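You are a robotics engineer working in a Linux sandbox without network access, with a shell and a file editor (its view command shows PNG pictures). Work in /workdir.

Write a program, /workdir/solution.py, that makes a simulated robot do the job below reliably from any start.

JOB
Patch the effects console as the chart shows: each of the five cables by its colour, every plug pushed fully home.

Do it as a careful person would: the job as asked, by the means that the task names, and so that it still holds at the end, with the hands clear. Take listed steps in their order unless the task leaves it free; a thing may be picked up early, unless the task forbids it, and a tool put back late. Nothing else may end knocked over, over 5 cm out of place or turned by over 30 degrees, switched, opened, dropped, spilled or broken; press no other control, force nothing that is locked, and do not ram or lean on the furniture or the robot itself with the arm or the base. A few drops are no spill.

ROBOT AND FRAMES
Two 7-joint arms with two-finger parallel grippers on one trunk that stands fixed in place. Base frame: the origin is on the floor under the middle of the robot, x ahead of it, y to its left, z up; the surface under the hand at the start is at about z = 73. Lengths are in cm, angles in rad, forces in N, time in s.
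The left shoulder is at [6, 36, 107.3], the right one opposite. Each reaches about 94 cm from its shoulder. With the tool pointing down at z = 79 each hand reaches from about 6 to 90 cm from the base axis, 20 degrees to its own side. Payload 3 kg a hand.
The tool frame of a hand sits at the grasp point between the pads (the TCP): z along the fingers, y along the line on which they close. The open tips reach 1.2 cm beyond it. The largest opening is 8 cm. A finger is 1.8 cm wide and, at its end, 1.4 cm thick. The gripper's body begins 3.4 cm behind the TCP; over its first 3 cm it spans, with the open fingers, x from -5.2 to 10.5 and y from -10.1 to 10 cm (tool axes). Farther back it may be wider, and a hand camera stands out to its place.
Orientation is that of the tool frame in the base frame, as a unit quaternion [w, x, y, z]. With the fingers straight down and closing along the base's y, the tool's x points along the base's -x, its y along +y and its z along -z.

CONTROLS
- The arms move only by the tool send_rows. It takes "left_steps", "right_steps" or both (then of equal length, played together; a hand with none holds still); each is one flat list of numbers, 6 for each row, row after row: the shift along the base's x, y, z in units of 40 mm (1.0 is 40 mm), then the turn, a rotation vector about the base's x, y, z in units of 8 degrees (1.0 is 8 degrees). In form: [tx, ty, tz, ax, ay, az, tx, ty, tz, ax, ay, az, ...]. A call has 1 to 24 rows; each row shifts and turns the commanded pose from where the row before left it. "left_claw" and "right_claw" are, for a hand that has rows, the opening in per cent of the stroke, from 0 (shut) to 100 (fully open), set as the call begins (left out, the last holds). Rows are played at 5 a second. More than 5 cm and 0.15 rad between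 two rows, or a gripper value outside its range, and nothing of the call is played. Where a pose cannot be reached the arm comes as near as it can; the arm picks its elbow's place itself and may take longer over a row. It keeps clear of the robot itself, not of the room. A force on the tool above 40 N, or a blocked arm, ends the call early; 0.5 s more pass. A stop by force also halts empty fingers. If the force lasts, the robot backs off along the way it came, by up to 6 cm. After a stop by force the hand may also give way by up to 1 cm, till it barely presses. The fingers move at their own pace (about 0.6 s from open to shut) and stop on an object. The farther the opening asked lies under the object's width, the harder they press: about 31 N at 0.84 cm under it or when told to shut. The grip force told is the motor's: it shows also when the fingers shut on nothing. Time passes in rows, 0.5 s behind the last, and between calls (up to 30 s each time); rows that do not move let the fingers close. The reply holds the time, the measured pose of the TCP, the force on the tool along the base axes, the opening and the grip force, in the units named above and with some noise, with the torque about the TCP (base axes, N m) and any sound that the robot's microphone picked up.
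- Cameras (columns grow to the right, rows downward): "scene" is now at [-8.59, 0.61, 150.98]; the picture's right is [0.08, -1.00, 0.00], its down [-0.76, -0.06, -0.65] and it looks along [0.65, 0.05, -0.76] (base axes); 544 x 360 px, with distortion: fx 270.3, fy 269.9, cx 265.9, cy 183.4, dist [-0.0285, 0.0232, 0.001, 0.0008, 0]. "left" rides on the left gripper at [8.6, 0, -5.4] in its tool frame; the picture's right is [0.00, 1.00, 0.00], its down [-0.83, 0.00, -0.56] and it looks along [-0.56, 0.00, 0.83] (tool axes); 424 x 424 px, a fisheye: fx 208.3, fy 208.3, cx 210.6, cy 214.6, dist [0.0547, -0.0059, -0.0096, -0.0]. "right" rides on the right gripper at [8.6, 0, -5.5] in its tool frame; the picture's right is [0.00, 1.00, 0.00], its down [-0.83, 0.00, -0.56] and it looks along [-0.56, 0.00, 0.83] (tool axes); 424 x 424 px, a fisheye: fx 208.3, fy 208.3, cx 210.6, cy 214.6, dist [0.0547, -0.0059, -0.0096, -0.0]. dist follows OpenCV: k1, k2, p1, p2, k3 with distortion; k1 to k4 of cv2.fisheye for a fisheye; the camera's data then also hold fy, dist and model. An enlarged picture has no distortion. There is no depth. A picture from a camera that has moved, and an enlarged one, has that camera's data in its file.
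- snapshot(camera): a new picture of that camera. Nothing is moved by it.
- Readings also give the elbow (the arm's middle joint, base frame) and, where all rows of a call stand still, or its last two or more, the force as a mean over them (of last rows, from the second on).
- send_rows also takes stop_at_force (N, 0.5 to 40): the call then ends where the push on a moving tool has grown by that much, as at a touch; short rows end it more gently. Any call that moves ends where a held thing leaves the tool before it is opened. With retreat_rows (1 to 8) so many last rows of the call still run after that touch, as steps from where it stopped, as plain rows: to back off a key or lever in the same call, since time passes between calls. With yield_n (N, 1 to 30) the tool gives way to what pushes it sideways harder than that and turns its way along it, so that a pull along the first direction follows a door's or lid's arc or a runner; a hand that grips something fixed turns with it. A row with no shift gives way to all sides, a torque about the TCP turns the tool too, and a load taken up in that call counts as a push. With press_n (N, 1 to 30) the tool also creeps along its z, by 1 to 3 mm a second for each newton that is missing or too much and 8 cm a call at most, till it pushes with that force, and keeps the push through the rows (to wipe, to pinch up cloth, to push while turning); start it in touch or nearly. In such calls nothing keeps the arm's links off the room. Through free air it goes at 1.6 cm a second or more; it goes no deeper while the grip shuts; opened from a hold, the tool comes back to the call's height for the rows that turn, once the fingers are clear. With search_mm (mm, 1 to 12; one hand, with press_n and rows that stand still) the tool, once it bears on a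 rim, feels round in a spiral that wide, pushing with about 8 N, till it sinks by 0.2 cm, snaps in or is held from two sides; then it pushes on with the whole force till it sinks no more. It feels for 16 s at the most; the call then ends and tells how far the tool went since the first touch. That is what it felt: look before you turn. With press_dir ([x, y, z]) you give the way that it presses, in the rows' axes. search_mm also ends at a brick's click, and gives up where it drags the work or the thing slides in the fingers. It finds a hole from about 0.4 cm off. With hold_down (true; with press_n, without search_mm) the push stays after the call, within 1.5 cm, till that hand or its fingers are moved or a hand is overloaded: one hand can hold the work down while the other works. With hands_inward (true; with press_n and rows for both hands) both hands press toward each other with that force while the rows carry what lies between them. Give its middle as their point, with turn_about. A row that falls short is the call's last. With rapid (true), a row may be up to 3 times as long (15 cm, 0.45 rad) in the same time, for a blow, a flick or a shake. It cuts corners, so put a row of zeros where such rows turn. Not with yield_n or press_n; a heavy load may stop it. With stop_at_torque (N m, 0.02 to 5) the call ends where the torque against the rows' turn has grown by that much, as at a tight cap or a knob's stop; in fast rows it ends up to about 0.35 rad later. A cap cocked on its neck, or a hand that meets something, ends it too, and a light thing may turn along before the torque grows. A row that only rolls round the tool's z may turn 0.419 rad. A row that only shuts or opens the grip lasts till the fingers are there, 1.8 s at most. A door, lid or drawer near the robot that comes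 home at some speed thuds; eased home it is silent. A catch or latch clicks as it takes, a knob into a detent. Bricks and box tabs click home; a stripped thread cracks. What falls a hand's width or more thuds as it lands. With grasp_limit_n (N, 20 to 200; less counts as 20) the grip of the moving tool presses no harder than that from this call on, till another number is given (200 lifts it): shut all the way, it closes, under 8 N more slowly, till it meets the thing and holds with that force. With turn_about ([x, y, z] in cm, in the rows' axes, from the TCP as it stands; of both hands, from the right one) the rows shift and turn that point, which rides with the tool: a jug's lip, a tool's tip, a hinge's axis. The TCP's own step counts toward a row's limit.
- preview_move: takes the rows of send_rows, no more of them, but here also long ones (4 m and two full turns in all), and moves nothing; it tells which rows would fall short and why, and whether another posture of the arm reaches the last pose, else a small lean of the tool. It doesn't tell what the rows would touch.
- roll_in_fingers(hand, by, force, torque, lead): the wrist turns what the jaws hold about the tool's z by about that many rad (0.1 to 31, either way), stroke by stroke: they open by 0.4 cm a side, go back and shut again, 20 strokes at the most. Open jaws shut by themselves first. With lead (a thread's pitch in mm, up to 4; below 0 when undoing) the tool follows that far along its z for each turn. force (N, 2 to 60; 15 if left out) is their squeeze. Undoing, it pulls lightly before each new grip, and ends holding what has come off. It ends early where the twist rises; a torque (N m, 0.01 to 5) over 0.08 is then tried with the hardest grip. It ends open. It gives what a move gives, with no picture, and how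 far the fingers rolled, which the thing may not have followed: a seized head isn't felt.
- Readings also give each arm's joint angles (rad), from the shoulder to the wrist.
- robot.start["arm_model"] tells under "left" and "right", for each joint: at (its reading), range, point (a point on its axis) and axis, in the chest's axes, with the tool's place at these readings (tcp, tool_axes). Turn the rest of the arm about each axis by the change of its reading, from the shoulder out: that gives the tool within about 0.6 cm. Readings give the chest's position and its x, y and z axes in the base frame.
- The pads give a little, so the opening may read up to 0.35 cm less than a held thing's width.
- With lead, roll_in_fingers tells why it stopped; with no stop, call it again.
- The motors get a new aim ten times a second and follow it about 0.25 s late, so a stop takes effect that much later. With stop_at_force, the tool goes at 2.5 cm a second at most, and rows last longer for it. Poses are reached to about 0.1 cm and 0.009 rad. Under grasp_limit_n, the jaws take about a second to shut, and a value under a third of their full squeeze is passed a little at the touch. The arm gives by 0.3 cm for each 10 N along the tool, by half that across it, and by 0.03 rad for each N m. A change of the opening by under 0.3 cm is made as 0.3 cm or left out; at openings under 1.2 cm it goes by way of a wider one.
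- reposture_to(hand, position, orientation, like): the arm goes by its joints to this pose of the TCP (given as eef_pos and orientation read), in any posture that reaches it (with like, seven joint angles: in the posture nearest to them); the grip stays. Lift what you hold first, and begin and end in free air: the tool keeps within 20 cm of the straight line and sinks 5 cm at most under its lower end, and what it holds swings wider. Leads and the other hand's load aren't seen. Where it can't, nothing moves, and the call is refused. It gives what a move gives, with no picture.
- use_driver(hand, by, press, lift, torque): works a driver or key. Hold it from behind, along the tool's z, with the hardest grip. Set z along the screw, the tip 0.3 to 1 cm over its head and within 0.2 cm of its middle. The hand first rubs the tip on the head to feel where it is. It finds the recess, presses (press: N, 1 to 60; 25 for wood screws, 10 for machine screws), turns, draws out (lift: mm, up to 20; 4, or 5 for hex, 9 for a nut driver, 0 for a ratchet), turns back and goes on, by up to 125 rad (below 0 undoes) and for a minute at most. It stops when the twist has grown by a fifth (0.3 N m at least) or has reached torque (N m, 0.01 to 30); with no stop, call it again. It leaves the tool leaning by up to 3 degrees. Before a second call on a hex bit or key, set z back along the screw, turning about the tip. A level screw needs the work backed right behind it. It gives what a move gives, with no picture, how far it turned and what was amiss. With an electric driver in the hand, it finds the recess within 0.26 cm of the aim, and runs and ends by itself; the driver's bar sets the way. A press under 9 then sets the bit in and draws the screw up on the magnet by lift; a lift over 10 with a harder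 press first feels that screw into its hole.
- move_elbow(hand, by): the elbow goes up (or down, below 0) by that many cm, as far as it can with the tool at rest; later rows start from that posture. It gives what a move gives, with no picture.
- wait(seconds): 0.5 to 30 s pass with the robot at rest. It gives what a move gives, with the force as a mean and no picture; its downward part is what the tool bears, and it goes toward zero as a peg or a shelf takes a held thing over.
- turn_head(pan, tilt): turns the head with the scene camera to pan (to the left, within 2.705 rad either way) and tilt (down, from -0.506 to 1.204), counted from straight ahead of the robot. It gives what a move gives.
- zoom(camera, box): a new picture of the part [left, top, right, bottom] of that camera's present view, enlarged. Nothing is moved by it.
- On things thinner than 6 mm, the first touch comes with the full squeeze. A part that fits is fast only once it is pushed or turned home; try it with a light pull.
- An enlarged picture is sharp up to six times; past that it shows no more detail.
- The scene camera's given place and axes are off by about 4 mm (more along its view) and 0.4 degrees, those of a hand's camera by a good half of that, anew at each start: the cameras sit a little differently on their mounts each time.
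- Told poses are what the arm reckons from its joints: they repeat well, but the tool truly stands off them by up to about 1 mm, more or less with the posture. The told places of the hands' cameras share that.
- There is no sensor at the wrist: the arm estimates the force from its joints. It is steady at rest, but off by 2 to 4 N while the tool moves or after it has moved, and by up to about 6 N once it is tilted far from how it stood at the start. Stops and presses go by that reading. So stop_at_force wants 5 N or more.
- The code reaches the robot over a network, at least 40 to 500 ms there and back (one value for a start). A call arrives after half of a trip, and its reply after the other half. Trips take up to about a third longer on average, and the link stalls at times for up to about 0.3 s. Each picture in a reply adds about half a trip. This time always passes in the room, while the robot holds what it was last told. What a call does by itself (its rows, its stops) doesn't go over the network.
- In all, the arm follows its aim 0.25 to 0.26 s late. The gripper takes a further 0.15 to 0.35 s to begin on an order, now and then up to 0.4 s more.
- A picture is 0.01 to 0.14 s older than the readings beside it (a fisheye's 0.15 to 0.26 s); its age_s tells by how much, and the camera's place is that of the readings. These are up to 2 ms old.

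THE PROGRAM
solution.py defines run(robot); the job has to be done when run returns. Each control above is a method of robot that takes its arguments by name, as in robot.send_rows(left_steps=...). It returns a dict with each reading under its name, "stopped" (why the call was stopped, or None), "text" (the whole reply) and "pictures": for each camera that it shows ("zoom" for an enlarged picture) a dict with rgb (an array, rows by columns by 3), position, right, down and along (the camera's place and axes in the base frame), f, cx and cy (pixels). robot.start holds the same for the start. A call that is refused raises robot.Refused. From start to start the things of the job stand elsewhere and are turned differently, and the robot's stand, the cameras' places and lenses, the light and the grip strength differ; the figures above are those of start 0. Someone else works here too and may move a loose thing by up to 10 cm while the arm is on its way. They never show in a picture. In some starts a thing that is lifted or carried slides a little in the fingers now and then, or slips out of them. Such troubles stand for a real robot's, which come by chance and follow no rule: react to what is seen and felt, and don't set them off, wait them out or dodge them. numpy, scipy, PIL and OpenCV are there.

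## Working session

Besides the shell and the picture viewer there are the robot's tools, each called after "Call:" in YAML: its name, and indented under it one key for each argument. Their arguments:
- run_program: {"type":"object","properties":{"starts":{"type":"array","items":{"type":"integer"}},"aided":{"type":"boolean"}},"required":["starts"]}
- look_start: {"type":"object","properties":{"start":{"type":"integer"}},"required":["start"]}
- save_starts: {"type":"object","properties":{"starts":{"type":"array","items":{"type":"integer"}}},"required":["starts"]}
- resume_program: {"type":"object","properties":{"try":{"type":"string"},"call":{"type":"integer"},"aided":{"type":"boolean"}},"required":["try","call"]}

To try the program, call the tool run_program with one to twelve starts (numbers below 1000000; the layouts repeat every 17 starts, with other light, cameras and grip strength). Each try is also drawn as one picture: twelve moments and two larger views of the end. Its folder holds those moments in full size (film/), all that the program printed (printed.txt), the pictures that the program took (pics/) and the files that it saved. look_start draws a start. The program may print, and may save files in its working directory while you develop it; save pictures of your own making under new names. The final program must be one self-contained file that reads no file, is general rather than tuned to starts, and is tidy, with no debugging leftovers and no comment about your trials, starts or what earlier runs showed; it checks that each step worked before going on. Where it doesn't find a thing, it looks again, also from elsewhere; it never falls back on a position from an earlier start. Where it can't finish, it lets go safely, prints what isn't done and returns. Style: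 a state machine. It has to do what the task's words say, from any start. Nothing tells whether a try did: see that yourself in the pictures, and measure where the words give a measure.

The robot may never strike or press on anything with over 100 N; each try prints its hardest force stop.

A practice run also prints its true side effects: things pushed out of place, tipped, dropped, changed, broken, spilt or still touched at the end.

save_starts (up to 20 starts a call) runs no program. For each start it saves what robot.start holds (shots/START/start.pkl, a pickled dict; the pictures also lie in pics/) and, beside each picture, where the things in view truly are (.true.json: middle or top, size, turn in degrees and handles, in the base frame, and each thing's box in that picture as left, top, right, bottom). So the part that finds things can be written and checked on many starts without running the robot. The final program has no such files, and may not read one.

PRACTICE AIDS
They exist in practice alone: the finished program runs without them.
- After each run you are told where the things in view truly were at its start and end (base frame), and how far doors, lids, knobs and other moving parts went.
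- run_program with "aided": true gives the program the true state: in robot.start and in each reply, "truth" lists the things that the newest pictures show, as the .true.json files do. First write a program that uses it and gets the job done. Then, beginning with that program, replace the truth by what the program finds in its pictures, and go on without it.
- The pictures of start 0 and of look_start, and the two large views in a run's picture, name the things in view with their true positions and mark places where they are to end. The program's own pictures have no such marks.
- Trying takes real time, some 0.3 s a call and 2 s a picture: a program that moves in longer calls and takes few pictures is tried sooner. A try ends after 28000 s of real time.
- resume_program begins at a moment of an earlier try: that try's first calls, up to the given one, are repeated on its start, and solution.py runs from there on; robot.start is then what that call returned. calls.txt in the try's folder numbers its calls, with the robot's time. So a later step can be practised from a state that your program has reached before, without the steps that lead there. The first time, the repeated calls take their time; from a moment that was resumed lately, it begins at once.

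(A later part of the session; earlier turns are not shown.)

```bash
cd /workdir; cat dev/exp11.py; cat dev/build.sh; cat dev/shim.py 2>/dev/null || ls dev
```

```text
def run(robot):
    link=Link(robot); hand=min((Hand(link,n) for n in SIDES),key=lambda h:h.pose.position[2]); p0=hand.pose; inw=unit(p0.heading); rt=unit(p0.heading-np.pi/2); ax=np.array([inw,rt,UP]); r0=hand.rotation
    f0=hand.force; t0=np.array(hand.reading('ft_torque')); out=[]; k=0; mark=S0
    f=t=np.zeros(3); short=S0
    for n in range(50):
        push=-f[0]; inhole=short<1.9 or push>4
        if short<mark-0.12: k=0; mark=short
        k+=push>15
        side=G*np.clip(f[1:],-6,6)*inhole
        turn=GT*np.clip(t[1:],-0.3,0.3)*inhole
        a=0.25 if push<7 and short>1.0 else 0.14 if push<16 else 0.1 if push<MOST else 0
        amp=min(AMP,0.12*k+0.1)*(push>15)
        offs=[np.r_[(np.r_[0,amp*s*0.7*np.cos(n*1.1+ph),amp*s*np.sin(n*1.1+ph)]+r*ROLL*DEGREE*0.75*np.array([0,1,0]))@ax,r*ROLL*DEGREE*inw] for s,ph,r in ((1,0,1),(-1,0,1),(0.8,1.57,-1),(-0.8,1.57,-1),(0,0,0))] if amp else [np.zeros(6)]
        rows=np.diff([np.zeros(6)]+offs,axis=0); rows[0]+=np.r_[np.r_[a,side]@ax,turn@ax[1:]*DEGREE]
        st=hand.send(list(rows)+[np.zeros(6)]*2)
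        e=ax@(hand.pose.position-p0.position); f=ax@(hand.force-f0); t=ax@(np.array(hand.reading('ft_torque'))-t0); short=S0-e[0]
        if short<2: out.append(f"[{-short:.2f}|{-f[0]:.0f},{f[1]:.0f},{f[2]:.0f}|{t[1]*100:.0f},{t[2]*100:.0f}]"+('STOP' if st else ''))
        if link.snaps or short<-0.8: break
    print(*out,'SNAP' if link.snaps else 'NO',np.round(ax@(hand.rotation*r0.inv()).as_rotvec()/DEGREE,1))
G=np.array([0.028,0.04]); GT=np.array([0,2.0]); AMP=0.45; ROLL=0; MOST=23; S0=3.0
#!/bin/bash
cd /workdir; cat src/*.py > dev/all.py
if [ "$1" = clean ]; then grep -v '\.last = ' dev/all.py > solution.py; else cat dev/all.py dev/shim.py > solution.py; fi
python -c "import ast;ast.parse(open('solution.py').read())" && wc -l solution.py


# ======================= development logging only =======================
import pickle as _pk, traceback as _tb
_LOG=[]; _N=[0]; _OUT=open('notes.txt','w')
def _say(*a): print(*a,file=_OUT,flush=True)
_call=Link.call
def _logged(self,control,**a):
    r=_call(self,control,**a); _N[0]+=1
    if r.get('truth') is not None and r.get('pictures'): self.truth=r['truth']
    for k,p in (r.get('pictures') or {}).items():
        _LOG.append(dict(n=_N[0],state=_ST[0],cam=a.get('camera'),kind=k,pic={x:y for x,y in p.items() if x!='rgb'},truth=r.get('truth'),st={x:y for x,y in self.readings.items() if x not in('pictures','truth','text','arm_model')}))
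    if r.get('stopped'): _say('      stop',_N[0],r['stopped'][:110],r['left_contact_force'],r['right_contact_force'])
    if r.get('heard'): _say('      heard',_N[0],r['heard'])
    return r
Link.call=_logged
_ST=['']
def _f(x): return np.round(np.asarray(x,float),2).tolist()
_nudge=Hand.nudge; _TR=[]; _J=[None]
def _n(self,shift):
    try: _nudge(self,shift)
    finally:
      j=_J[0]
      if self is not j.hand: _TR.append(f"<{self.pose.position[2]:.2f}|{self.force[0]:.0f},{self.force[2]:.0f}>")
      else:
        t=j.target; ax=np.array([t.inward,t.right,UP]); e=ax@(self.pose.position-j.home.position); f=ax@(self.force-(j.idle_force if j.idle_force is not None else 0))
        _TR.append(f"[{e[0]:.2f},{e[1]:.2f},{e[2]:.2f}|{-f[0]:.0f},{f[1]:.0f},{f[2]:.0f}]")
Hand.nudge=_n
_fh=fit_held_plug
def fit_held_plug(camera,centre,heading,wood):
    p=_fh(camera,centre,heading,wood); j=_J[0]
    s='None' if p is None else f"{p.colour} {_f(np.array([unit(heading),unit(heading+np.pi/2),UP])@(p.centre-centre))} pitch {p.pitch/DEGREE:.1f} yaw {(p.heading-heading)/DEGREE:.1f}"
    if _ST[0]!='enter':
        if p is None or abs(p.pitch)>4*DEGREE or p.colour!=j.task.plug.colour: _say('      held',_N[0],s)
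        return p
    q,sc=find_socket(camera,j.target,j.task.socket,.5)
    _say('      held',_N[0],s,'| hex',_f([(q-j.target.socket(j.task.socket))@j.target.right,(q-j.target.socket(j.task.socket))[2],sc]))
    return p
_ms=measure_seat; _CAM=[None]
def measure_seat(camera,console,index):
    g=_ms(camera,console,index); _CAM[0]=camera
    if g is None: _say('      noseat',_N[0],index,_f(measure_seat.last),_f(find_socket(camera,console,index,0.3)[1]))
    return g
def _wrap(name):
    fn=getattr(Patching,name)
    def g(self):
        _ST[0]=name; _J[0]=self; n0=_N[0]; _TR.clear(); info=''; r=None; u0=self.untangling
        try:
            r=fn(self); return r
        finally:
            t=self.table
            if name in('survey','search') and t is not None:
                info=f"con {_f(self.console.origin[:2])} {self.console.heading/DEGREE:.1f} seats "+' '.join(f"{k}:{v:.2f}" for k,v in sorted(self.seats.items()))+' | '+' '.join(f"{c[0]}({t.u(p):.0f},{t.d(p):.0f},{wrap(p.heading-t.console.heading)/DEGREE:.0f},{p.score:.2f})" for c,P in t.plugs.items() for p in P)
                _LOG.append(dict(n=_N[0],state='table',console=(self.console.origin,self.console.heading),shift=self.head_shift,seats=dict(self.seats),chart=self.chart,failures=list(self.failures),colour=self.colour))
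            if name in('choose','hover') and r in(State.HOVER,State.GRASP):
                h=self.hold; info=f"{self.task.plug.colour} u{t.u(self.task.plug):.0f} -> {self.task.socket if self.task.socket is not None else _f(self.task.spot)} {h.hand.name} at {_f(self.console.local(h.pose.position))} head {wrap(h.pose.heading-self.console.heading)/DEGREE:.0f} tilt {h.pose.tilt/DEGREE:.0f} open {h.opening:.1f} behind {h.behind:.1f}"+(' DRAW' if h.draw_back else '')
            if name=='survey' and self.seats and t is not None:
                info+=' HEX '+' '.join(f"{k}{'*' if k in self.seats else ''}:{find_socket(_CAM[0],self.console,k,0.3)[1]:.2f}" for k in range(12)) if len(self.seats) in (5,10) else ''
            if name=='choose' and self.untangling>u0: info='UNTANGLE '+info
            if name=='grasp': info=f"width {self.hand.width}"
            if name=='calibrate': info=f"shift {_f(self.head_shift)}"
            if name=='read_chart': info=str(self.chart)
            if name=='carry' and self.target is not None: info=f"target {_f([*self.console.local(self.target.origin),self.target.origin[2]-77,(self.target.heading-self.console.heading)/DEGREE])} {fit_console.last[:2]}"
            if name in('brace','push','press_home'): info=f"helper {_f(self.console.local(self.helper.pose.position))} {self.helper.reading('contact_force')}"
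            _say(f"{n0+1}-{_N[0]} t{self.link.readings['time_s']:.0f} {name} -> {r.name if r else 'EXC'} {info}",*_TR)
    setattr(Patching,name,g)
for _s in State:
    if _s is not State.DONE: _wrap(_s.name.lower())
def run(robot):
    j=Patching(robot)
    try: j.run()
    except Exception: _say(_tb.format_exc()); print(_tb.format_exc()[-600:])
    finally:
        _pk.dump(_LOG,open('log.pkl','wb')); print('picks',j.picks,'mishaps',j.mishaps,'failures',len(j.failures),'snapped',len(j.snapped),'t',j.link.readings['time_s'])
```

```bash
cd /workdir; ls runs | tail -20; ls runs/022_start3 | head -20; cut -c1-230 runs/022_start3/notes.txt | grep -v "^      held" | grep -E "choose|hover|survey|unhook|stop|recover|release ->" | head -90
```

```text
022_start0
022_start10
022_start14
022_start3
022_start40
022_start43
022_start50
022_start8
023_start8
024_start8
025_start8
026_start3
027_start14
028_start10
029_start8
030_start10
031_start10
032_start10
033_start10
034_start8
calls.txt
film
film.png
log.pkl
notes.txt
pics
printed.txt
solution.py
14-16 t26 survey -> CHOOSE con [75.62, -14.39] -2.9 seats  | r(-17,10,13,0.81) r(-11,9,12,0.80) o(21,13,-15,0.79) o(27,14,-13,0.82) g(7,9,-8,0.79) g(13,10,-7,0.79) p(-7,9,1,0.75) p(-1,8,0,0.79) w(-40,-4,1,0.83) w(-34,-4,1,0.80)
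17-16 t26 choose -> HOVER UNTANGLE red u-17 -> [-28.28, 12.0] left at [-17.04, 9.91] head 13 tilt 10 open 2.9 behind 1.3
17-18 t32 hover -> GRASP red u-17 -> [-28.28, 12.0] left at [-16.97, 9.8] head 14 tilt 10 open 2.9 behind 1.3
25-27 t62 release -> SURVEY 
28-31 t65 survey -> CHOOSE con [75.61, -14.38] -2.8 seats  | r(-28,12,27,0.86) r(-10,8,-18,0.82) o(21,13,-15,0.80) o(27,14,-13,0.81) g(7,9,-8,0.80) g(13,10,-7,0.79) p(-9,9,-21,0.76) p(-1,9,-22,0.82) w(-40,-4,1,0.82) w(-34,-4,1,0.8
32-31 t65 choose -> HOVER UNTANGLE purple u-9 -> [-15.89, 12.0] left at [-12.45, 17.16] head -2 tilt 10 open 2.8 behind 10.2
32-33 t71 hover -> GRASP purple u-9 -> [-15.89, 12.0] left at [-12.01, 15.97] head -4 tilt 10 open 2.8 behind 9.2
40-42 t100 release -> SURVEY 
43-47 t105 survey -> CHOOSE con [75.59, -14.37] -2.8 seats  | r(-28,12,22,0.84) r(-15,12,-10,0.82) o(21,13,-15,0.80) o(27,14,-13,0.82) g(7,9,-8,0.80) g(13,10,-8,0.79) p(-17,13,8,0.80) p(-3,12,-21,0.81) w(-40,-4,1,0.82) w(-34,-4,1,
48-47 t105 choose -> HOVER orange u27 -> [41.5, 14.32] right at [27.17, 14.32] head -13 tilt 10 open 2.9 behind 1.3
48-49 t110 hover -> GRASP orange u27 -> [41.5, 14.32] right at [26.93, 14.67] head -14 tilt 10 open 2.9 behind 1.3
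56-58 t142 release -> SURVEY 
59-63 t145 survey -> CHOOSE con [75.6, -14.38] -2.8 seats  | r(-28,12,22,0.84) r(-15,12,-11,0.81) o(24,14,30,0.81) o(42,13,-14,0.82) g(7,9,-8,0.80) g(13,10,-8,0.79) p(-17,13,8,0.80) p(-3,12,-21,0.81) w(-40,-4,1,0.82) w(-34,-4,1,0.
64-63 t145 choose -> HOVER orange u24 -> [35.0, 14.29] right at [24.24, 14.29] head 30 tilt 10 open 2.9 behind 1.3
64-65 t150 hover -> GRASP orange u24 -> [35.0, 14.29] right at [24.54, 13.99] head 33 tilt 10 open 2.9 behind 1.3
72-74 t180 release -> SURVEY 
75-79 t183 survey -> CHOOSE con [75.6, -14.39] -2.9 seats  | r(-28,12,22,0.84) r(-15,12,-11,0.81) o(35,14,-3,0.84) o(42,14,-9,0.84) g(7,9,-8,0.79) g(13,10,-7,0.79) p(-17,13,8,0.80) p(-3,12,-21,0.81) w(-40,-4,1,0.81) w(-34,-4,1,0.8
80-79 t183 choose -> HOVER green u13 -> [28.5, 12.0] right at [13.22, 9.63] head -7 tilt 10 open 2.9 behind 1.3
80-81 t188 hover -> GRASP green u13 -> [28.5, 12.0] right at [13.16, 10.02] head -7 tilt 10 open 2.9 behind 1.3
88-90 t220 release -> SURVEY 
91-95 t224 survey -> CHOOSE con [75.6, -14.37] -2.8 seats  | r(-28,12,22,0.84) r(-15,12,-10,0.81) o(35,14,-3,0.83) o(42,14,-9,0.84) g(11,12,29,0.85) g(29,11,-15,0.82) p(-17,13,8,0.79) p(-3,12,-20,0.81) w(-40,-4,1,0.82) w(-34,-4,1,
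96-95 t224 choose -> HOVER green u11 -> [22.0, 12.0] right at [11.32, 11.82] head 29 tilt 10 open 2.9 behind 1.3
96-97 t229 hover -> GRASP green u11 -> [22.0, 12.0] right at [11.62, 11.68] head 31 tilt 10 open 2.9 behind 1.3
104-106 t259 release -> SURVEY 
107-111 t262 survey -> CHOOSE con [75.59, -14.39] -2.8 seats  | r(-28,12,22,0.84) r(-15,12,-11,0.82) o(35,14,-3,0.83) o(42,14,-9,0.85) g(22,12,-2,0.81) g(29,12,-8,0.82) p(-17,13,8,0.80) p(-3,12,-21,0.81) w(-40,-4,1,0.82) w(-34,-4,
112-111 t262 choose -> HOVER purple u-3 -> 9 right at [-3.0, 11.66] head -21 tilt 10 open 2.9 behind 1.3
112-113 t268 hover -> GRASP purple u-3 -> 9 right at [-3.12, 11.96] head -22 tilt 10 open 2.9 behind 1.3
177-182 t380 release -> SURVEY 
183-187 t384 survey -> CHOOSE con [75.6, -14.39] -2.8 seats 9:0.04 | r(-28,13,37,0.86) r(-8,9,-9,0.76) o(35,14,-3,0.84) o(42,14,-9,0.84) g(22,12,-3,0.80) g(29,12,-8,0.82) p(-13,15,76,0.79) w(-40,-4,1,0.82) w(-34,-4,2,0.81)
188-187 t384 choose -> HOVER purple u-13 -> [-13.41, 14.0] left at [-5.82, 17.24] head 64 tilt 10 open 1.9 behind 9.2
188-189 t389 hover -> GRASP purple u-13 -> [-13.41, 14.0] left at [-13.71, 14.46] head 79 tilt 10 open 2.9 behind 1.3
196-198 t420 release -> SURVEY 
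199-203 t426 survey -> CHOOSE con [75.6, -14.38] -2.8 seats 9:0.04 | r(-27,13,45,0.88) r(2,13,-52,0.82) o(35,14,-3,0.83) o(42,14,-10,0.85) g(22,12,-2,0.81) g(29,12,-9,0.82) p(-4,14,51,0.77) w(-40,-4,1,0.82) w(-34,-4,1,0.81)
204-203 t426 choose -> HOVER purple u-4 -> 6 right at [-3.75, 13.83] head 51 tilt 10 open 2.9 behind 1.3
204-205 t431 hover -> GRASP purple u-4 -> 6 right at [-3.24, 13.58] head 52 tilt 10 open 2.9 behind 1.3
271-276 t541 release -> SURVEY 
277-281 t546 survey -> CHOOSE con [75.61, -14.37] -2.8 seats 6:0.40 9:0.04 | r(-26,12,67,0.86) r(5,2,122,0.53) o(35,14,-3,0.83) o(42,14,-9,0.85) g(22,12,-2,0.81) g(29,12,-9,0.82) w(-40,-4,1,0.82) w(-34,-4,1,0.81)
282-281 t546 choose -> GET_BEHIND 
335-340 t642 release -> SURVEY 
341-345 t647 survey -> CHOOSE con [75.6, -14.38] -2.8 seats 6:0.34 9:0.04 | r(-22,12,66,0.87) r(7,4,-32,0.71) o(35,14,-3,0.83) o(42,14,-9,0.85) g(22,12,-2,0.81) g(29,12,-9,0.82) w(-40,-4,1,0.82) w(-34,-4,1,0.81)
346-345 t647 choose -> GET_BEHIND 
400-405 t744 release -> SURVEY 
406-409 t748 survey -> CHOOSE con [75.61, -14.38] -2.8 seats 6:0.31 9:0.04 | r(-22,12,65,0.86) r(7,4,-30,0.73) o(35,14,-3,0.83) o(42,14,-9,0.85) g(22,12,-2,0.81) g(29,12,-9,0.82) w(-40,-4,1,0.81) w(-34,-4,1,0.80)
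410-409 t748 choose -> GET_BEHIND 
465-470 t846 release -> SURVEY 
471-475 t851 survey -> CHOOSE con [75.61, -14.38] -2.8 seats 6:0.25 9:0.04 | r(-22,12,65,0.86) r(7,4,-28,0.76) o(35,14,-3,0.83) o(42,14,-9,0.85) g(22,12,-2,0.81) g(29,12,-8,0.82) w(-40,-4,1,0.82) w(-34,-4,1,0.81)
476-475 t851 choose -> GET_BEHIND 
529-534 t946 release -> SURVEY 
535-539 t952 survey -> CHOOSE con [75.62, -14.38] -2.8 seats 6:0.22 9:0.04 | r(-22,12,65,0.87) r(7,5,-28,0.75) o(35,14,-3,0.83) o(42,14,-9,0.85) g(22,12,-2,0.80) g(29,12,-8,0.82) w(-40,-4,1,0.82) w(-34,-4,1,0.81)
540-539 t952 choose -> HOVER red u-22 -> 0 left at [-21.89, 11.82] head 53 tilt 10 open 3.3 behind 1.3
540-541 t957 hover -> GRASP red u-22 -> 0 left at [-21.82, 11.44] head 66 tilt 10 open 2.9 behind 1.3
584-588 t1035 release -> SURVEY 
589-593 t1041 survey -> CHOOSE con [75.62, -14.38] -2.8 seats 0:0.16 6:0.19 9:0.04 | r(5,14,-85,0.81) o(35,14,-3,0.83) o(42,14,-9,0.85) g(22,12,-2,0.80) g(29,12,-8,0.82) w(-40,-4,1,0.82) w(-34,-4,1,0.81)
594-593 t1041 choose -> HOVER red u5 -> 3 left at [5.97, 13.74] head -61 tilt 10 open 3.8 behind 0.5
594-595 t1047 hover -> GRASP red u5 -> 3 left at [5.3, 13.57] head -67 tilt 10 open 3.3 behind 1.3
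649-653 t1146 release -> SURVEY 
654-658 t1153 survey -> CHOOSE con [75.62, -14.41] -2.8 seats 0:0.16 3:0.10 6:0.19 9:0.01 | o(35,14,-4,0.83) o(42,14,-9,0.85) g(22,12,-3,0.80) g(29,12,-8,0.82) w(-40,-4,1,0.82) w(-34,-4,2,0.80)
659-658 t1153 choose -> HOVER green u22 -> 5 right at [22.29, 11.74] head -3 tilt 10 open 2.9 behind 1.3
659-660 t1157 hover -> GRASP green u22 -> 5 right at [22.24, 12.0] head -2 tilt 10 open 2.9 behind 1.3
710-714 t1253 release -> SURVEY 
715-719 t1258 survey -> CHOOSE con [75.61, -14.45] -2.8 seats 0:0.19 3:0.10 5:0.07 6:0.19 9:0.01 | o(35,14,-4,0.83) o(42,14,-10,0.84) g(19,15,-67,0.88) w(-40,-4,1,0.83) w(-34,-4,1,0.81) HEX 0*:0.20 1:0.76 2:0.69 3*:0.21 4:0.88 5*:
720-719 t1258 choose -> HOVER green u19 -> 8 right at [19.24, 14.87] head -67 tilt 10 open 2.9 behind 1.3
720-721 t1263 hover -> GRASP green u19 -> 8 right at [18.41, 14.87] head -68 tilt 10 open 2.9 behind 1.3
772-777 t1356 release -> SURVEY 
778-782 t1361 survey -> CHOOSE con [75.62, -14.42] -2.8 seats 0:0.16 3:0.10 5:0.04 6:0.19 8:0.13 9:0.01 | o(35,14,-4,0.83) o(42,14,-10,0.85) w(-40,-4,1,0.82) w(-34,-4,1,0.81)
783-782 t1361 choose -> HOVER white u-34 -> [-34.14, 12.0] left at [-33.94, 1.08] head -20 tilt 10 open 2.8 behind 6.2
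783-784 t1366 hover -> GRASP white u-34 -> [-34.14, 12.0] left at [-33.77, 1.36] head -21 tilt 10 open 2.8 behind 6.2
791-793 t1402 release -> SURVEY 
794-798 t1407 survey -> CHOOSE con [75.62, -14.4] -2.8 seats 0:0.16 3:0.10 5:0.04 6:0.19 8:0.13 9:0.04 | o(35,14,-3,0.83) o(42,14,-9,0.85) w(-39,17,-11,0.87) w(-34,22,-11,0.84)
799-798 t1407 choose -> HOVER white u-34 -> 4 right at [-33.79, 21.9] head -11 tilt 10 open 2.9 behind 1.3
799-800 t1413 hover -> GRASP white u-34 -> 4 right at [-33.42, 22.28] head -10 tilt 10 open 2.9 behind 1.3
836-839 t1483 release -> SURVEY 
840-844 t1488 survey -> CHOOSE con [75.62, -14.44] -2.8 seats 0:0.19 3:0.10 4:-0.02 5:0.04 6:0.19 8:0.13 9:0.01 | o(35,14,-4,0.83) o(42,14,-10,0.84) w(-28,18,80,0.88)
845-844 t1488 choose -> HOVER white u-28 -> [-27.81, 14.0] left at [-23.04, 19.47] head 97 tilt 10 open 2.8 behind 6.2
845-846 t1494 hover -> GRASP white u-28 -> [-27.81, 14.0] left at [-27.87, 18.12] head 80 tilt 10 open 2.9 behind 1.3
853-855 t1523 release -> SURVEY 
856-860 t1528 survey -> CHOOSE con [75.62, -14.45] -2.8 seats 0:0.16 3:0.10 4:-0.05 5:0.04 6:0.19 8:0.13 9:0.01 | o(35,14,-4,0.83) o(42,14,-10,0.84) w(-27,14,58,0.85)
861-860 t1528 choose -> HOVER white u-27 -> 1 left at [-27.0, 13.3] head 46 tilt 10 open 3.3 behind 0.9
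861-862 t1532 hover -> GRASP white u-27 -> 1 left at [-26.47, 13.27] head 58 tilt 10 open 2.9 behind 1.3
906-910 t1615 release -> SURVEY 
911-915 t1620 survey -> CHOOSE con [75.62, -14.46] -2.8 seats 0:0.19 1:0.04 3:0.10 4:-0.02 5:0.04 6:0.19 8:0.10 9:0.01 | o(35,14,-3,0.83) o(42,14,-9,0.84)
916-915 t1620 choose -> HOVER orange u35 -> 7 right at [35.17, 13.94] head -3 tilt 10 open 2.9 behind 1.3
916-917 t1625 hover -> GRASP orange u35 -> 7 right at [35.07, 14.13] head -2 tilt 10 open 2.9 behind 1.3
983-988 t1743 release -> SURVEY 
989-993 t1750 survey -> CHOOSE con [75.64, -14.43] -2.8 seats 0:0.19 1:0.04 3:0.10 4:-0.05 5:0.04 6:0.19 7:0.79 8:0.13 9:0.01 | o(28,17,-72,0.85)
994-993 t1750 choose -> GET_BEHIND 
      stop 1048 stopped in row 2 (right hand): the force on the tool changed by as much as was asked; the commanded pose now l [-1.5, 1.8, 2.2] [-0.4, -1.0, 0.8]
1047-1048 t1830 release -> UNHOOK 
      stop 1051 stopped in row 2 (right hand): the force on the tool changed by as much as was asked; the commanded pose now l [-0.6, 2.1, -3.6] [10.4, 5.1, -4.4]
1049-1051 t1837 unhook -> EXC 
```

```bash
cd /workdir; cut -c1-260 runs/022_start3/notes.txt | awk 'f||/^994-993/{f=1;print}' | head -40; echo; grep -n -B6 -A8 "UNHOOK" runs/022_start8/notes.txt | cut -c1-260 | head -60
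```

```text
994-993 t1750 choose -> GET_BEHIND 
994-1001 t1765 get_behind -> BRACE 
1002-1014 t1786 brace -> PRESS_HOME helper [-16.05, -2.31] [-5.0, 7.5, 27.9] <82.00|1,0> <81.79|1,2> <81.65|1,3> <81.65|0,5> <81.65|-2,9> <81.65|-1,15> <81.65|-4,21> <81.65|-3,23> <81.65|-5,28>
1015-1046 t1825 press_home -> RELEASE helper [-16.03, -2.33] [-0.1, 6.3, 26.8] [-1.38,-0.08,0.09|-2,-11,-1] [-1.25,-0.09,0.05|5,1,-0] [-1.18,-0.10,-0.04|7,1,0] [-1.11,-0.08,-0.04|10,2,-0] [-1.06,-0.06,-0.09|11,2,0] [-0.94,-0.08,-0.12|11,2,-0] [-0.84,-0.06,-0.1
      stop 1048 stopped in row 2 (right hand): the force on the tool changed by as much as was asked; the commanded pose now l [-1.5, 1.8, 2.2] [-0.4, -1.0, 0.8]
1047-1048 t1830 release -> UNHOOK 
      stop 1051 stopped in row 2 (right hand): the force on the tool changed by as much as was asked; the commanded pose now l [-0.6, 2.1, -3.6] [10.4, 5.1, -4.4]
1049-1051 t1837 unhook -> EXC 
1052-1051 t1837 recover -> RELEASE 
1052-1054 t1848 release -> SURVEY 
1055-1059 t1852 survey -> CHOOSE con [75.76, -14.47] -2.5 seats 0:0.19 1:0.04 3:0.13 4:-0.02 5:0.04 6:0.16 7:0.73 8:0.10 9:0.04 | o(28,17,-72,0.86)
1060-1059 t1852 choose -> GET_BEHIND 
1060-1067 t1868 get_behind -> BRACE 
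1068-1082 t1891 brace -> PRESS_HOME helper [-16.02, -2.31] [-1.9, 6.4, 27.4] <81.98|-1,-0> <81.82|0,1> <81.63|-2,0> <81.63|-2,3> <81.63|-3,8> <81.63|-4,13> <81.63|-7,19> <81.63|-6,23> <81.63|-3,25> <81.63|-4,27> <81.63|-2,27>
1083-1111 t1927 press_home -> RELEASE helper [-16.02, -2.31] [-0.6, 5.9, 26.6] [-1.30,-0.08,0.05|-0,4,-0] [-1.16,-0.08,-0.01|5,-1,1] [-1.08,-0.07,-0.03|9,-0,-0] [-1.02,-0.09,-0.09|10,1,0] [-0.95,-0.11,-0.09|11,1,0] [-0.76,-0.09,-0.12|12,1,1] [-0.74,-0.10,-0.10
      stop 1113 stopped in row 2 (right hand): the force on the tool changed by as much as was asked; the commanded pose now l [-1.1, 3.8, 2.8] [-0.7, -0.4, 1.5]
1112-1113 t1931 release -> UNHOOK 
1114-1119 t1949 unhook -> SURVEY 
1120-1124 t1954 survey -> CHOOSE con [75.76, -14.47] -2.5 seats 0:0.16 1:0.04 3:0.13 4:-0.02 5:0.04 6:0.19 7:0.76 8:0.10 9:0.01 | o(28,17,-73,0.84)
1125-1124 t1954 choose -> GET_BEHIND 
1125-1132 t1970 get_behind -> BRACE 
1133-1146 t1992 brace -> PRESS_HOME helper [-15.96, -2.38] [-3.5, 7.2, 28.1] <82.03|-0,1> <81.83|1,0> <81.64|0,2> <81.64|-0,4> <81.64|-2,9> <81.64|-3,14> <81.64|-5,19> <81.64|-4,24> <81.64|-6,27> <81.64|-4,28>
1147-1176 t2029 press_home -> RELEASE helper [-15.96, -2.38] [-2.4, 6.4, 27.4] [-1.34,0.01,0.06|0,-0,0] [-1.26,-0.00,-0.01|5,1,1] [-1.14,-0.02,-0.03|8,0,2] [-1.06,-0.02,-0.07|9,1,1] [-0.87,-0.01,-0.09|9,0,1] [-0.83,-0.01,-0.09|10,1,1] [-0.74,0.02,-0.11|12,0,0]
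1177-1182 t2049 release -> SURVEY 
1183-1187 t2054 survey -> CHOOSE con [75.76, -14.49] -2.5 seats 0:0.16 1:0.01 3:0.13 4:-0.02 5:0.04 6:0.19 7:0.70 8:0.10 9:0.04 | o(28,17,-73,0.85)
1188-1187 t2054 choose -> GET_BEHIND 
1188-1195 t2070 get_behind -> BRACE 
1196-1209 t2092 brace -> PRESS_HOME helper [-15.96, -2.3] [-1.8, 5.9, 28.1] <82.04|0,1> <81.87|1,1> <81.66|0,2> <81.66|1,4> <81.66|-2,10> <81.66|-3,15> <81.66|-4,21> <81.66|-3,24> <81.66|-4,27> <81.66|-2,28>
1210-1238 t2127 press_home -> RELEASE helper [-15.96, -2.3] [-0.6, 5.4, 27.3] [-1.25,-0.03,0.04|1,1,1] [-1.15,-0.01,-0.02|5,0,-0] [-1.02,-0.05,-0.07|9,-1,1] [-0.95,-0.05,-0.09|11,0,1] [-0.87,-0.07,-0.09|12,0,1] [-0.79,-0.05,-0.10|12,0,-0] [-0.62,-0.07,-0.11|11
1239-1244 t2147 release -> SURVEY 
1245-1249 t2152 survey -> CHOOSE con [75.77, -14.49] -2.5 seats 0:0.16 1:0.01 3:0.13 4:0.01 5:0.04 6:0.19 7:0.67 8:0.10 9:0.01 | o(28,17,-74,0.86)
1250-1249 t2152 choose -> HOVER orange u28 -> 10 right at [27.78, 17.32] head -74 tilt 10 open 2.9 behind 1.3
1250-1251 t2157 hover -> GRASP orange u28 -> 10 right at [26.88, 17.05] head -75 tilt 10 open 2.9 behind 1.3
1252-1255 t2166 grasp -> CHECK_GRIP width 1.27
1256-1256 t2166 check_grip -> CARRY 
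1257-1259 t2173 carry -> BRACE target [-0.04, 0.1, -0.09, 0.04] (np.int64(3), 3)
1260-1274 t2197 brace -> ENTER helper [-13.93, -2.4] [-3.3, 6.6, 28.7] <82.01|-2,1> <81.80|-0,1> <81.63|0,1> <81.63|-0,4> <81.63|-2,8> <81.64|-2,14> <81.64|-4,18> <81.64|-5,24> <81.64|-5,26> <81.64|-3,27> <81.64|-3,29>
      held 1276 orange [-0.29, -0.33, 0.01] pitch 0.0 yaw -0.5 | hex [0.06, 0.18, 0.62]
1275-1287 t2215 enter -> PUSH  [-2.94,-0.06,0.02|2,6,-0] [-2.72,0.05,-0.04|-1,1,1] [-2.48,-0.07,0.04|0,-0,-1] [-2.28,0.03,0.00|1,0,-2] [-1.95,0.04,0.07|0,-1,-1] [-1.80,0.02,0.08|3,0,-0] [-1.65,0.01,0.05|7,0,-1] [-1.34,-0.00,0.00|4,-1,0] [-1.10,0.01,-0.02|5,-1,
      heard 1300 snap

99-420-424 t824 survey -> CHOOSE con [75.1, 1.48] -0.6 seats 0:0.07 3:0.07 5:0.70 6:0.10 9:0.01 | o(35,12,-2,0.82) o(42,11,-6,0.83) g(19,15,-66,0.88) w(-38,12,-0,0.89) w(-31,12,-0,0.87) HEX 0*:0.19 1:0.75 2:0.67 3*:0.19 4:0.90 5*:0.21 6*:0.20 7:0.71 8:0.63 9*:
100-425-424 t824 choose -> GET_BEHIND 
101-425-432 t841 get_behind -> BRACE 
102-433-445 t863 brace -> PRESS_HOME helper [-23.46, -2.29] [-4.3, 0.7, 29.5] <81.98|0,1> <81.85|-1,2> <81.85|-2,5> <81.85|-5,12> <81.85|-4,16> <81.85|-7,23> <81.85|-5,25> <81.85|-4,28> <81.85|-4,30>
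103-446-473 t901 press_home -> RELEASE helper [-23.46, -2.29] [-3.0, 0.6, 28.9] [-1.19,-0.04,-0.07|-4,-7,-1] [-1.13,-0.09,-0.10|5,0,1] [-0.99,-0.12,-0.13|8,1,2] [-0.96,-0.10,-0.13|10,1,1] [-0.88,-0.09,-0.12|12,0,-1] [-0.77,-0.11,-0.13|12,0,1] [-0.72,-0.09,-0.1
104-      stop 475 stopped in row 2 (right hand): the force on the tool changed by as much as was asked; the commanded pose now l [-2.5, -0.3, 4.5] [-0.9, 2.0, -0.3]
105:474-475 t906 release -> UNHOOK 
106-      stop 478 stopped in row 2 (right hand): the force on the tool changed by as much as was asked; the commanded pose now l [0.7, 0.4, -0.9] [4.9, 7.6, -1.9]
107-476-478 t912 unhook -> EXC 
108-479-478 t912 recover -> RELEASE 
109-479-481 t923 release -> SURVEY 
110-482-486 t930 survey -> CHOOSE con [75.11, 1.47] -0.6 seats 0:0.10 3:0.07 5:0.61 6:0.04 9:0.01 | o(35,12,-2,0.82) o(42,11,-7,0.83) g(19,15,-67,0.88) w(-38,12,-0,0.88) w(-31,12,-0,0.87) HEX 0*:0.20 1:0.75 2:0.69 3*:0.18 4:0.90 5*:0.20 6*:0.20 7:0.70 8:0.64 9
111-487-486 t930 choose -> GET_BEHIND 
112-487-494 t948 get_behind -> BRACE 
113-495-507 t969 brace -> PRESS_HOME helper [-23.48, -2.3] [-3.0, 2.8, 28.8] <82.02|1,1> <81.87|-0,1> <81.87|-1,4> <81.87|-3,9> <81.87|-6,16> <81.87|-6,20> <81.87|-5,26> <81.88|-2,27> <81.88|-3,29>
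114-508-534 t1006 press_home -> RELEASE helper [-23.48, -2.3] [-1.5, 2.6, 27.9] [-1.24,-0.03,0.01|-1,-2,1] [-1.14,-0.05,-0.03|5,2,0] [-1.04,-0.02,-0.05|10,2,0] [-1.00,-0.02,-0.05|11,2,0] [-0.91,-0.07,-0.10|12,2,0] [-0.83,-0.06,-0.10|13,1,-1] [-0.72,-0.06,-0.11
115-      stop 536 stopped in row 2 (right hand): the force on the tool changed by as much as was asked; the commanded pose now l [-0.8, 1.1, 2.7] [0.2, 0.5, 0.9]
116:535-536 t1010 release -> UNHOOK 
117-      stop 539 stopped in row 2 (right hand): the force on the tool changed by as much as was asked; the commanded pose now l [-0.9, 0.3, 0.5] [5.2, 6.4, -2.9]
118-537-539 t1017 unhook -> EXC 
119-540-539 t1017 recover -> RELEASE 
120-540-542 t1028 release -> SURVEY 
121-543-547 t1034 survey -> CHOOSE con [75.1, 1.46] -0.6 seats 0:0.07 3:0.07 5:0.55 6:0.04 9:0.01 | o(35,12,-1,0.82) o(42,11,-7,0.83) g(19,15,-67,0.87) w(-38,12,-0,0.88) w(-31,12,-0,0.86) HEX 0*:0.20 1:0.75 2:0.68 3*:0.17 4:0.90 5*:0.21 6*:0.20 7:0.71 8:0.64 9
122-548-547 t1034 choose -> GET_BEHIND 
123-548-555 t1051 get_behind -> BRACE 
124-556-568 t1073 brace -> PRESS_HOME helper [-23.46, -2.23] [-5.0, 2.1, 29.4] <81.98|-1,1> <81.85|-3,3> <81.85|-3,7> <81.84|-6,12> <81.85|-6,18> <81.85|-8,23> <81.85|-6,25> <81.85|-5,28> <81.85|-5,29>
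125-569-596 t1111 press_home -> RELEASE helper [-23.46, -2.23] [-3.6, 1.9, 28.5] [-1.17,-0.03,0.05|2,3,-1] [-1.09,-0.03,-0.01|3,1,1] [-0.96,-0.08,0.01|7,2,0] [-0.89,-0.09,-0.01|8,2,1] [-0.86,-0.06,-0.01|10,2,1] [-0.69,-0.04,-0.00|9,-0,2] [-0.58,-0.08,-0.00|8,1
126-      stop 598 stopped in row 2 (right hand): the force on the tool changed by as much as was asked; the commanded pose now l [-2.8, 0.0, 3.6] [-1.4, 0.7, 0.0]
127:597-598 t1115 release -> UNHOOK 
128-      stop 601 stopped in row 2 (right hand): the force on the tool changed by as much as was asked; the commanded pose now l [-0.3, -0.4, -1.0] [6.4, 6.8, -1.3]
129-599-601 t1122 unhook -> EXC 
130-602-601 t1122 recover -> RELEASE 
131-602-604 t1133 release -> SURVEY 
132-605-609 t1139 survey -> CHOOSE con [75.1, 1.46] -0.6 seats 0:0.07 3:0.07 5:0.46 6:0.04 9:0.01 | o(35,12,-2,0.82) o(42,11,-7,0.83) g(19,15,-68,0.87) w(-38,12,-0,0.88) w(-31,12,-0,0.86) HEX 0*:0.20 1:0.76 2:0.69 3*:0.17 4:0.90 5*:0.23 6*:0.19 7:0.71 8:0.63 9
133-610-609 t1139 choose -> GET_BEHIND 
134-610-617 t1156 get_behind -> BRACE 
135-618-629 t1177 brace -> PRESS_HOME helper [-23.56, -2.33] [-6.2, 3.7, 29.3] <82.07|0,2> <81.87|-0,2> <81.87|-1,5> <81.87|-3,10> <81.87|-3,16> <81.87|-6,22> <81.87|-5,26> <81.87|-6,29>
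136-630-656 t1213 press_home -> RELEASE helper [-23.56, -2.33] [-5.1, 3.4, 28.4] [-1.02,-0.01,0.09|-2,-0,-1] [-0.92,0.01,0.04|4,0,1] [-0.88,0.01,0.05|5,-0,-0] [-0.83,-0.04,0.05|9,-1,0] [-0.78,-0.05,0.04|11,-0,2] [-0.68,-0.04,0.04|11,1,1] [-0.48,-0.06,0.06|10,0
137-      stop 658 stopped in row 2 (right hand): the force on the tool changed by as much as was asked; the commanded pose now l [-0.5, 0.2, 3.3] [-0.3, 0.5, -0.7]
138:657-658 t1218 release -> UNHOOK 
139-      stop 661 stopped in row 2 (right hand): the force on the tool changed by as much as was asked; the commanded pose now l [-0.5, -0.3, -0.4] [7.9, 5.8, -2.0]
140-659-661 t1225 unhook -> EXC 
141-662-661 t1225 recover -> RELEASE 
142-662-664 t1235 release -> SURVEY 
143-665-669 t1242 survey -> CHOOSE con [75.1, 1.44] -0.6 seats 0:0.07 3:0.07 5:0.40 6:0.07 9:0.01 | o(35,12,-1,0.82) o(42,11,-7,0.83) g(19,15,-68,0.87) w(-38,12,-1,0.87) w(-31,12,1,0.86) HEX 0*:0.19 1:0.74 2:0.66 3*:0.20 4:0.90 5*:0.26 6*:0.19 7:0.69 8:0.65 9*
144-670-669 t1242 choose -> HOVER green u19 -> 8 right at [19.26, 15.03] head -68 tilt 10 open 2.9 behind 1.3
145-670-671 t1247 hover -> GRASP green u19 -> 8 right at [18.78, 15.1] head -69 tilt 10 open 2.9 behind 1.3
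146-672-675 t1257 grasp -> CHECK_GRIP width 1.26
--
198-977-980 t1795 survey -> CHOOSE con [75.45, 1.41] -0.3 seats 0:0.07 1:0.01 3:0.04 4:-0.02 5:0.46 6:0.10 7:0.73 8:-0.05 9:0.04 | o(28,16,-69,0.87)
199-981-980 t1795 choose -> GET_BEHIND 
200-981-988 t1813 get_behind -> BRACE 
201-989-1002 t1836 brace -> PRESS_HOME helper [-15.99, -2.31] [-4.4, 2.7, 28.0] <82.06|-1,0> <81.84|-1,0> <81.67|-2,1> <81.67|-3,4> <81.66|-5,9> <81.66|-4,15> <81.66|-7,20> <81.67|-6,24> <81.67|-7,27> <81.67|-4,28>
202-1003-1029 t1872 press_home -> RELEASE helper [-15.99, -2.31] [-3.0, 2.3, 27.0] [-1.39,-0.06,0.03|-1,2,1] [-1.30,-0.08,-0.02|3,-1,2] [-1.16,-0.09,-0.02|8,-0,2] [-1.04,-0.12,-0.05|8,0,0] [-0.99,-0.09,-0.05|11,0,1] [-0.82,-0.13,-0.03|10,-0,-0] [-0.66,-0.12,-0
203-      stop 1031 stopped in row 2 (right hand): the force on the tool changed by as much as was asked; the commanded pose now l [-2.5, -2.0, 2.7] [0.5, 2.5, 2.0]
204:1030-1031 t1877 release -> UNHOOK 
205-1032-1037 t1895 unhook -> SURVEY 
206-1038-1042 t1902 survey -> CHOOSE con [75.47, 1.4] -0.3 seats 0:0.10 1:0.01 3:0.07 4:0.01 5:0.46 6:0.13 7:0.76 8:-0.05 9:0.04 | o(28,16,-70,0.87)
207-1043-1042 t1902 choose -> GET_BEHIND 
208-1043-1050 t1920 get_behind -> BRACE 
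```

```bash
cd /workdir; python dev/top.py runs/022_start3 -35 15 2 16 31 47 187; cat dev/top.py
```

```text
"""top.py RUN u0 u1 cols k k ...: surveys as top views"""
import sys; sys.path.insert(0,'dev')
from all import *
import runlog
run=sys.argv[1]; u0,u1,cols=map(int,sys.argv[2:5]); L=runlog.load(run); T=[i for i,e in enumerate(L) if e['state']=='table']; ims=[]
for n in sys.argv[5:]:
    i=min(T,key=lambda i:abs(L[i]['n']-int(n))); e=L[i]; con=Console(*e['console'])
    cams=[Camera(x['pic'],e['shift']) for x in [x for x in L[:i] if x['state']=='survey'][-2:]]
    st=(u1-u0)*cols/1400; u,d=np.meshgrid(span(u0,u1,st),span(-3,37,st)); P=con.point(u,d,TABLE+0.68)
    im=np.where((cams[0].margin(P)>cams[1].margin(P))[...,None],cams[0].sample(P),cams[1].sample(P)).astype(np.uint8)[...,::-1].copy()
    cv2.putText(im,str(e['n']),(5,20),0,0.6,(0,255,255),2); ims.append(im)
while len(ims)%cols: ims.append(ims[0]*0)
cv2.imwrite('/tmp/m.png',np.vstack([np.hstack(ims[k:k+cols]) for k in range(0,len(ims),cols)]))Traceback (most recent call last):
  File "/workdir/dev/top.py", line 5, in <module>
    run=sys.argv[1]; u0,u1,cols=map(int,sys.argv[2:5]); L=runlog.load(run); T=[i for i,e in enumerate(L) if e['state']=='table']; ims=[]
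                                                          ~~~~~~~~~~~^^^^^
  File "/workdir/dev/runlog.py", line 9, in load
    L=pickle.load(open(f'/workdir/runs/{run}/log.pkl','rb'))
                  ~~~~^^^^^^^^^^^^^^^^^^^^^^^^^^^^^^^^^^^^^
FileNotFoundError: [Errno 2] No such file or directory: '/workdir/runs/runs/022_start3/log.pkl'
```

```bash
cd /workdir; python dev/top.py 022_start3 -35 15 2 16 31 47 187
```

```text
(no output)
```

View /tmp/m.png

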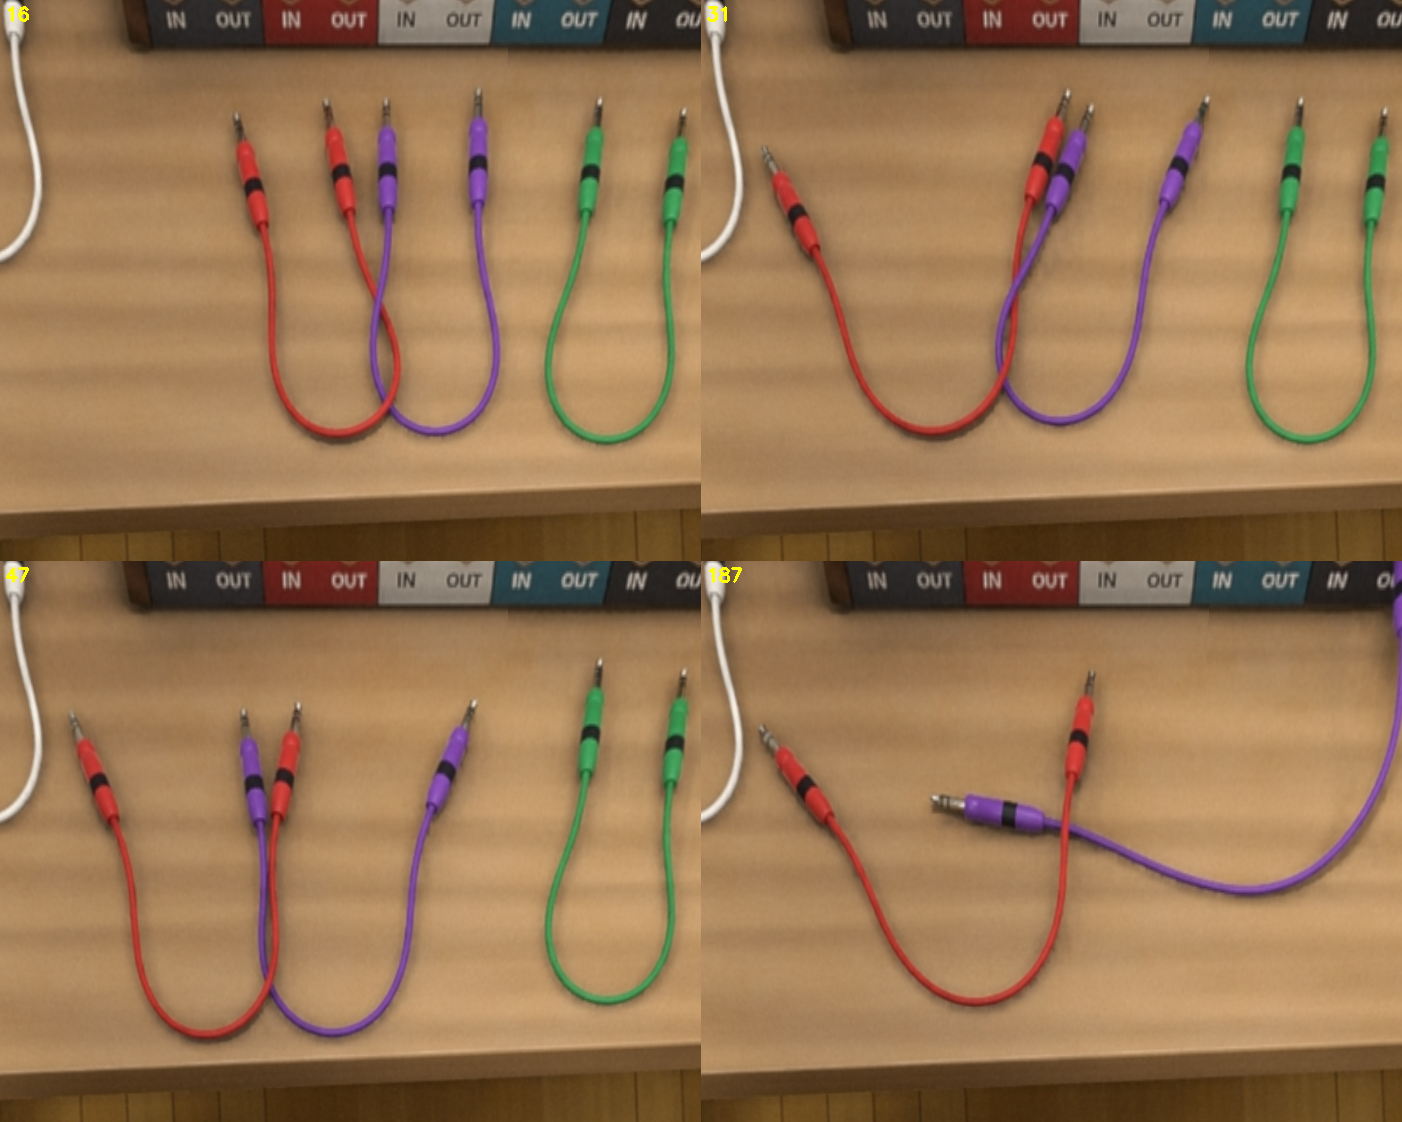

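```bash
cd /workdir; grep -nE "^ *(47[1-9]|480)[ :.]" runs/022_start8/calls.txt | cut -c1-420; grep "^446-473" runs/022_start8/notes.txt | cut -c1-1200; head -3 runs/022_start8/calls.txt | cut -c1-300
```

```text
471:471 898.1 s send_rows
472:472 899.5 s send_rows
473:473 900.9 s send_rows
474:474 904.0 s send_rows
475:475 905.5 s send_rows
476:476 907.2 s send_rows
477:477 911.0 s send_rows
478:478 912.4 s send_rows
479:479 913.7 s send_rows
480:480 915.5 s send_rows
446-473 t901 press_home -> RELEASE helper [-23.46, -2.29] [-3.0, 0.6, 28.9] [-1.19,-0.04,-0.07|-4,-7,-1] [-1.13,-0.09,-0.10|5,0,1] [-0.99,-0.12,-0.13|8,1,2] [-0.96,-0.10,-0.13|10,1,1] [-0.88,-0.09,-0.12|12,0,-1] [-0.77,-0.11,-0.13|12,0,1] [-0.72,-0.09,-0.16|11,1,1] [-0.55,-0.09,-0.14|12,1,2] [-0.45,-0.09,-0.16|12,1,2] [-0.41,-0.10,-0.18|15,2,2] [-0.41,-0.11,-0.20|16,2,2] [-0.39,-0.09,-0.21|19,3,3] [-0.38,-0.09,-0.22|24,3,5] [-0.37,-0.09,-0.22|24,3,5] [-0.37,-0.09,-0.22|26,3,4] [-0.36,-0.09,-0.22|29,4,5] [-0.36,-0.08,-0.22|28,2,4] [-0.35,-0.08,-0.22|31,2,5] [-0.34,-0.09,-0.23|34,3,6] [-0.34,-0.09,-0.24|33,3,5] [-0.33,-0.12,-0.25|33,2,4] [-0.33,-0.12,-0.25|33,3,4] [-0.32,-0.10,-0.24|35,1,4] [-0.32,-0.13,-0.26|36,3,6] [-0.31,-0.13,-0.28|36,2,8] [-0.31,-0.13,-0.29|36,2,8] [-0.30,-0.13,-0.29|35,2,6] [-0.32,-0.07,-0.23|22,-1,0]
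1 3.1 s send_rows
2 4.4 s reposture_to
3 7.6 s send_rows
```

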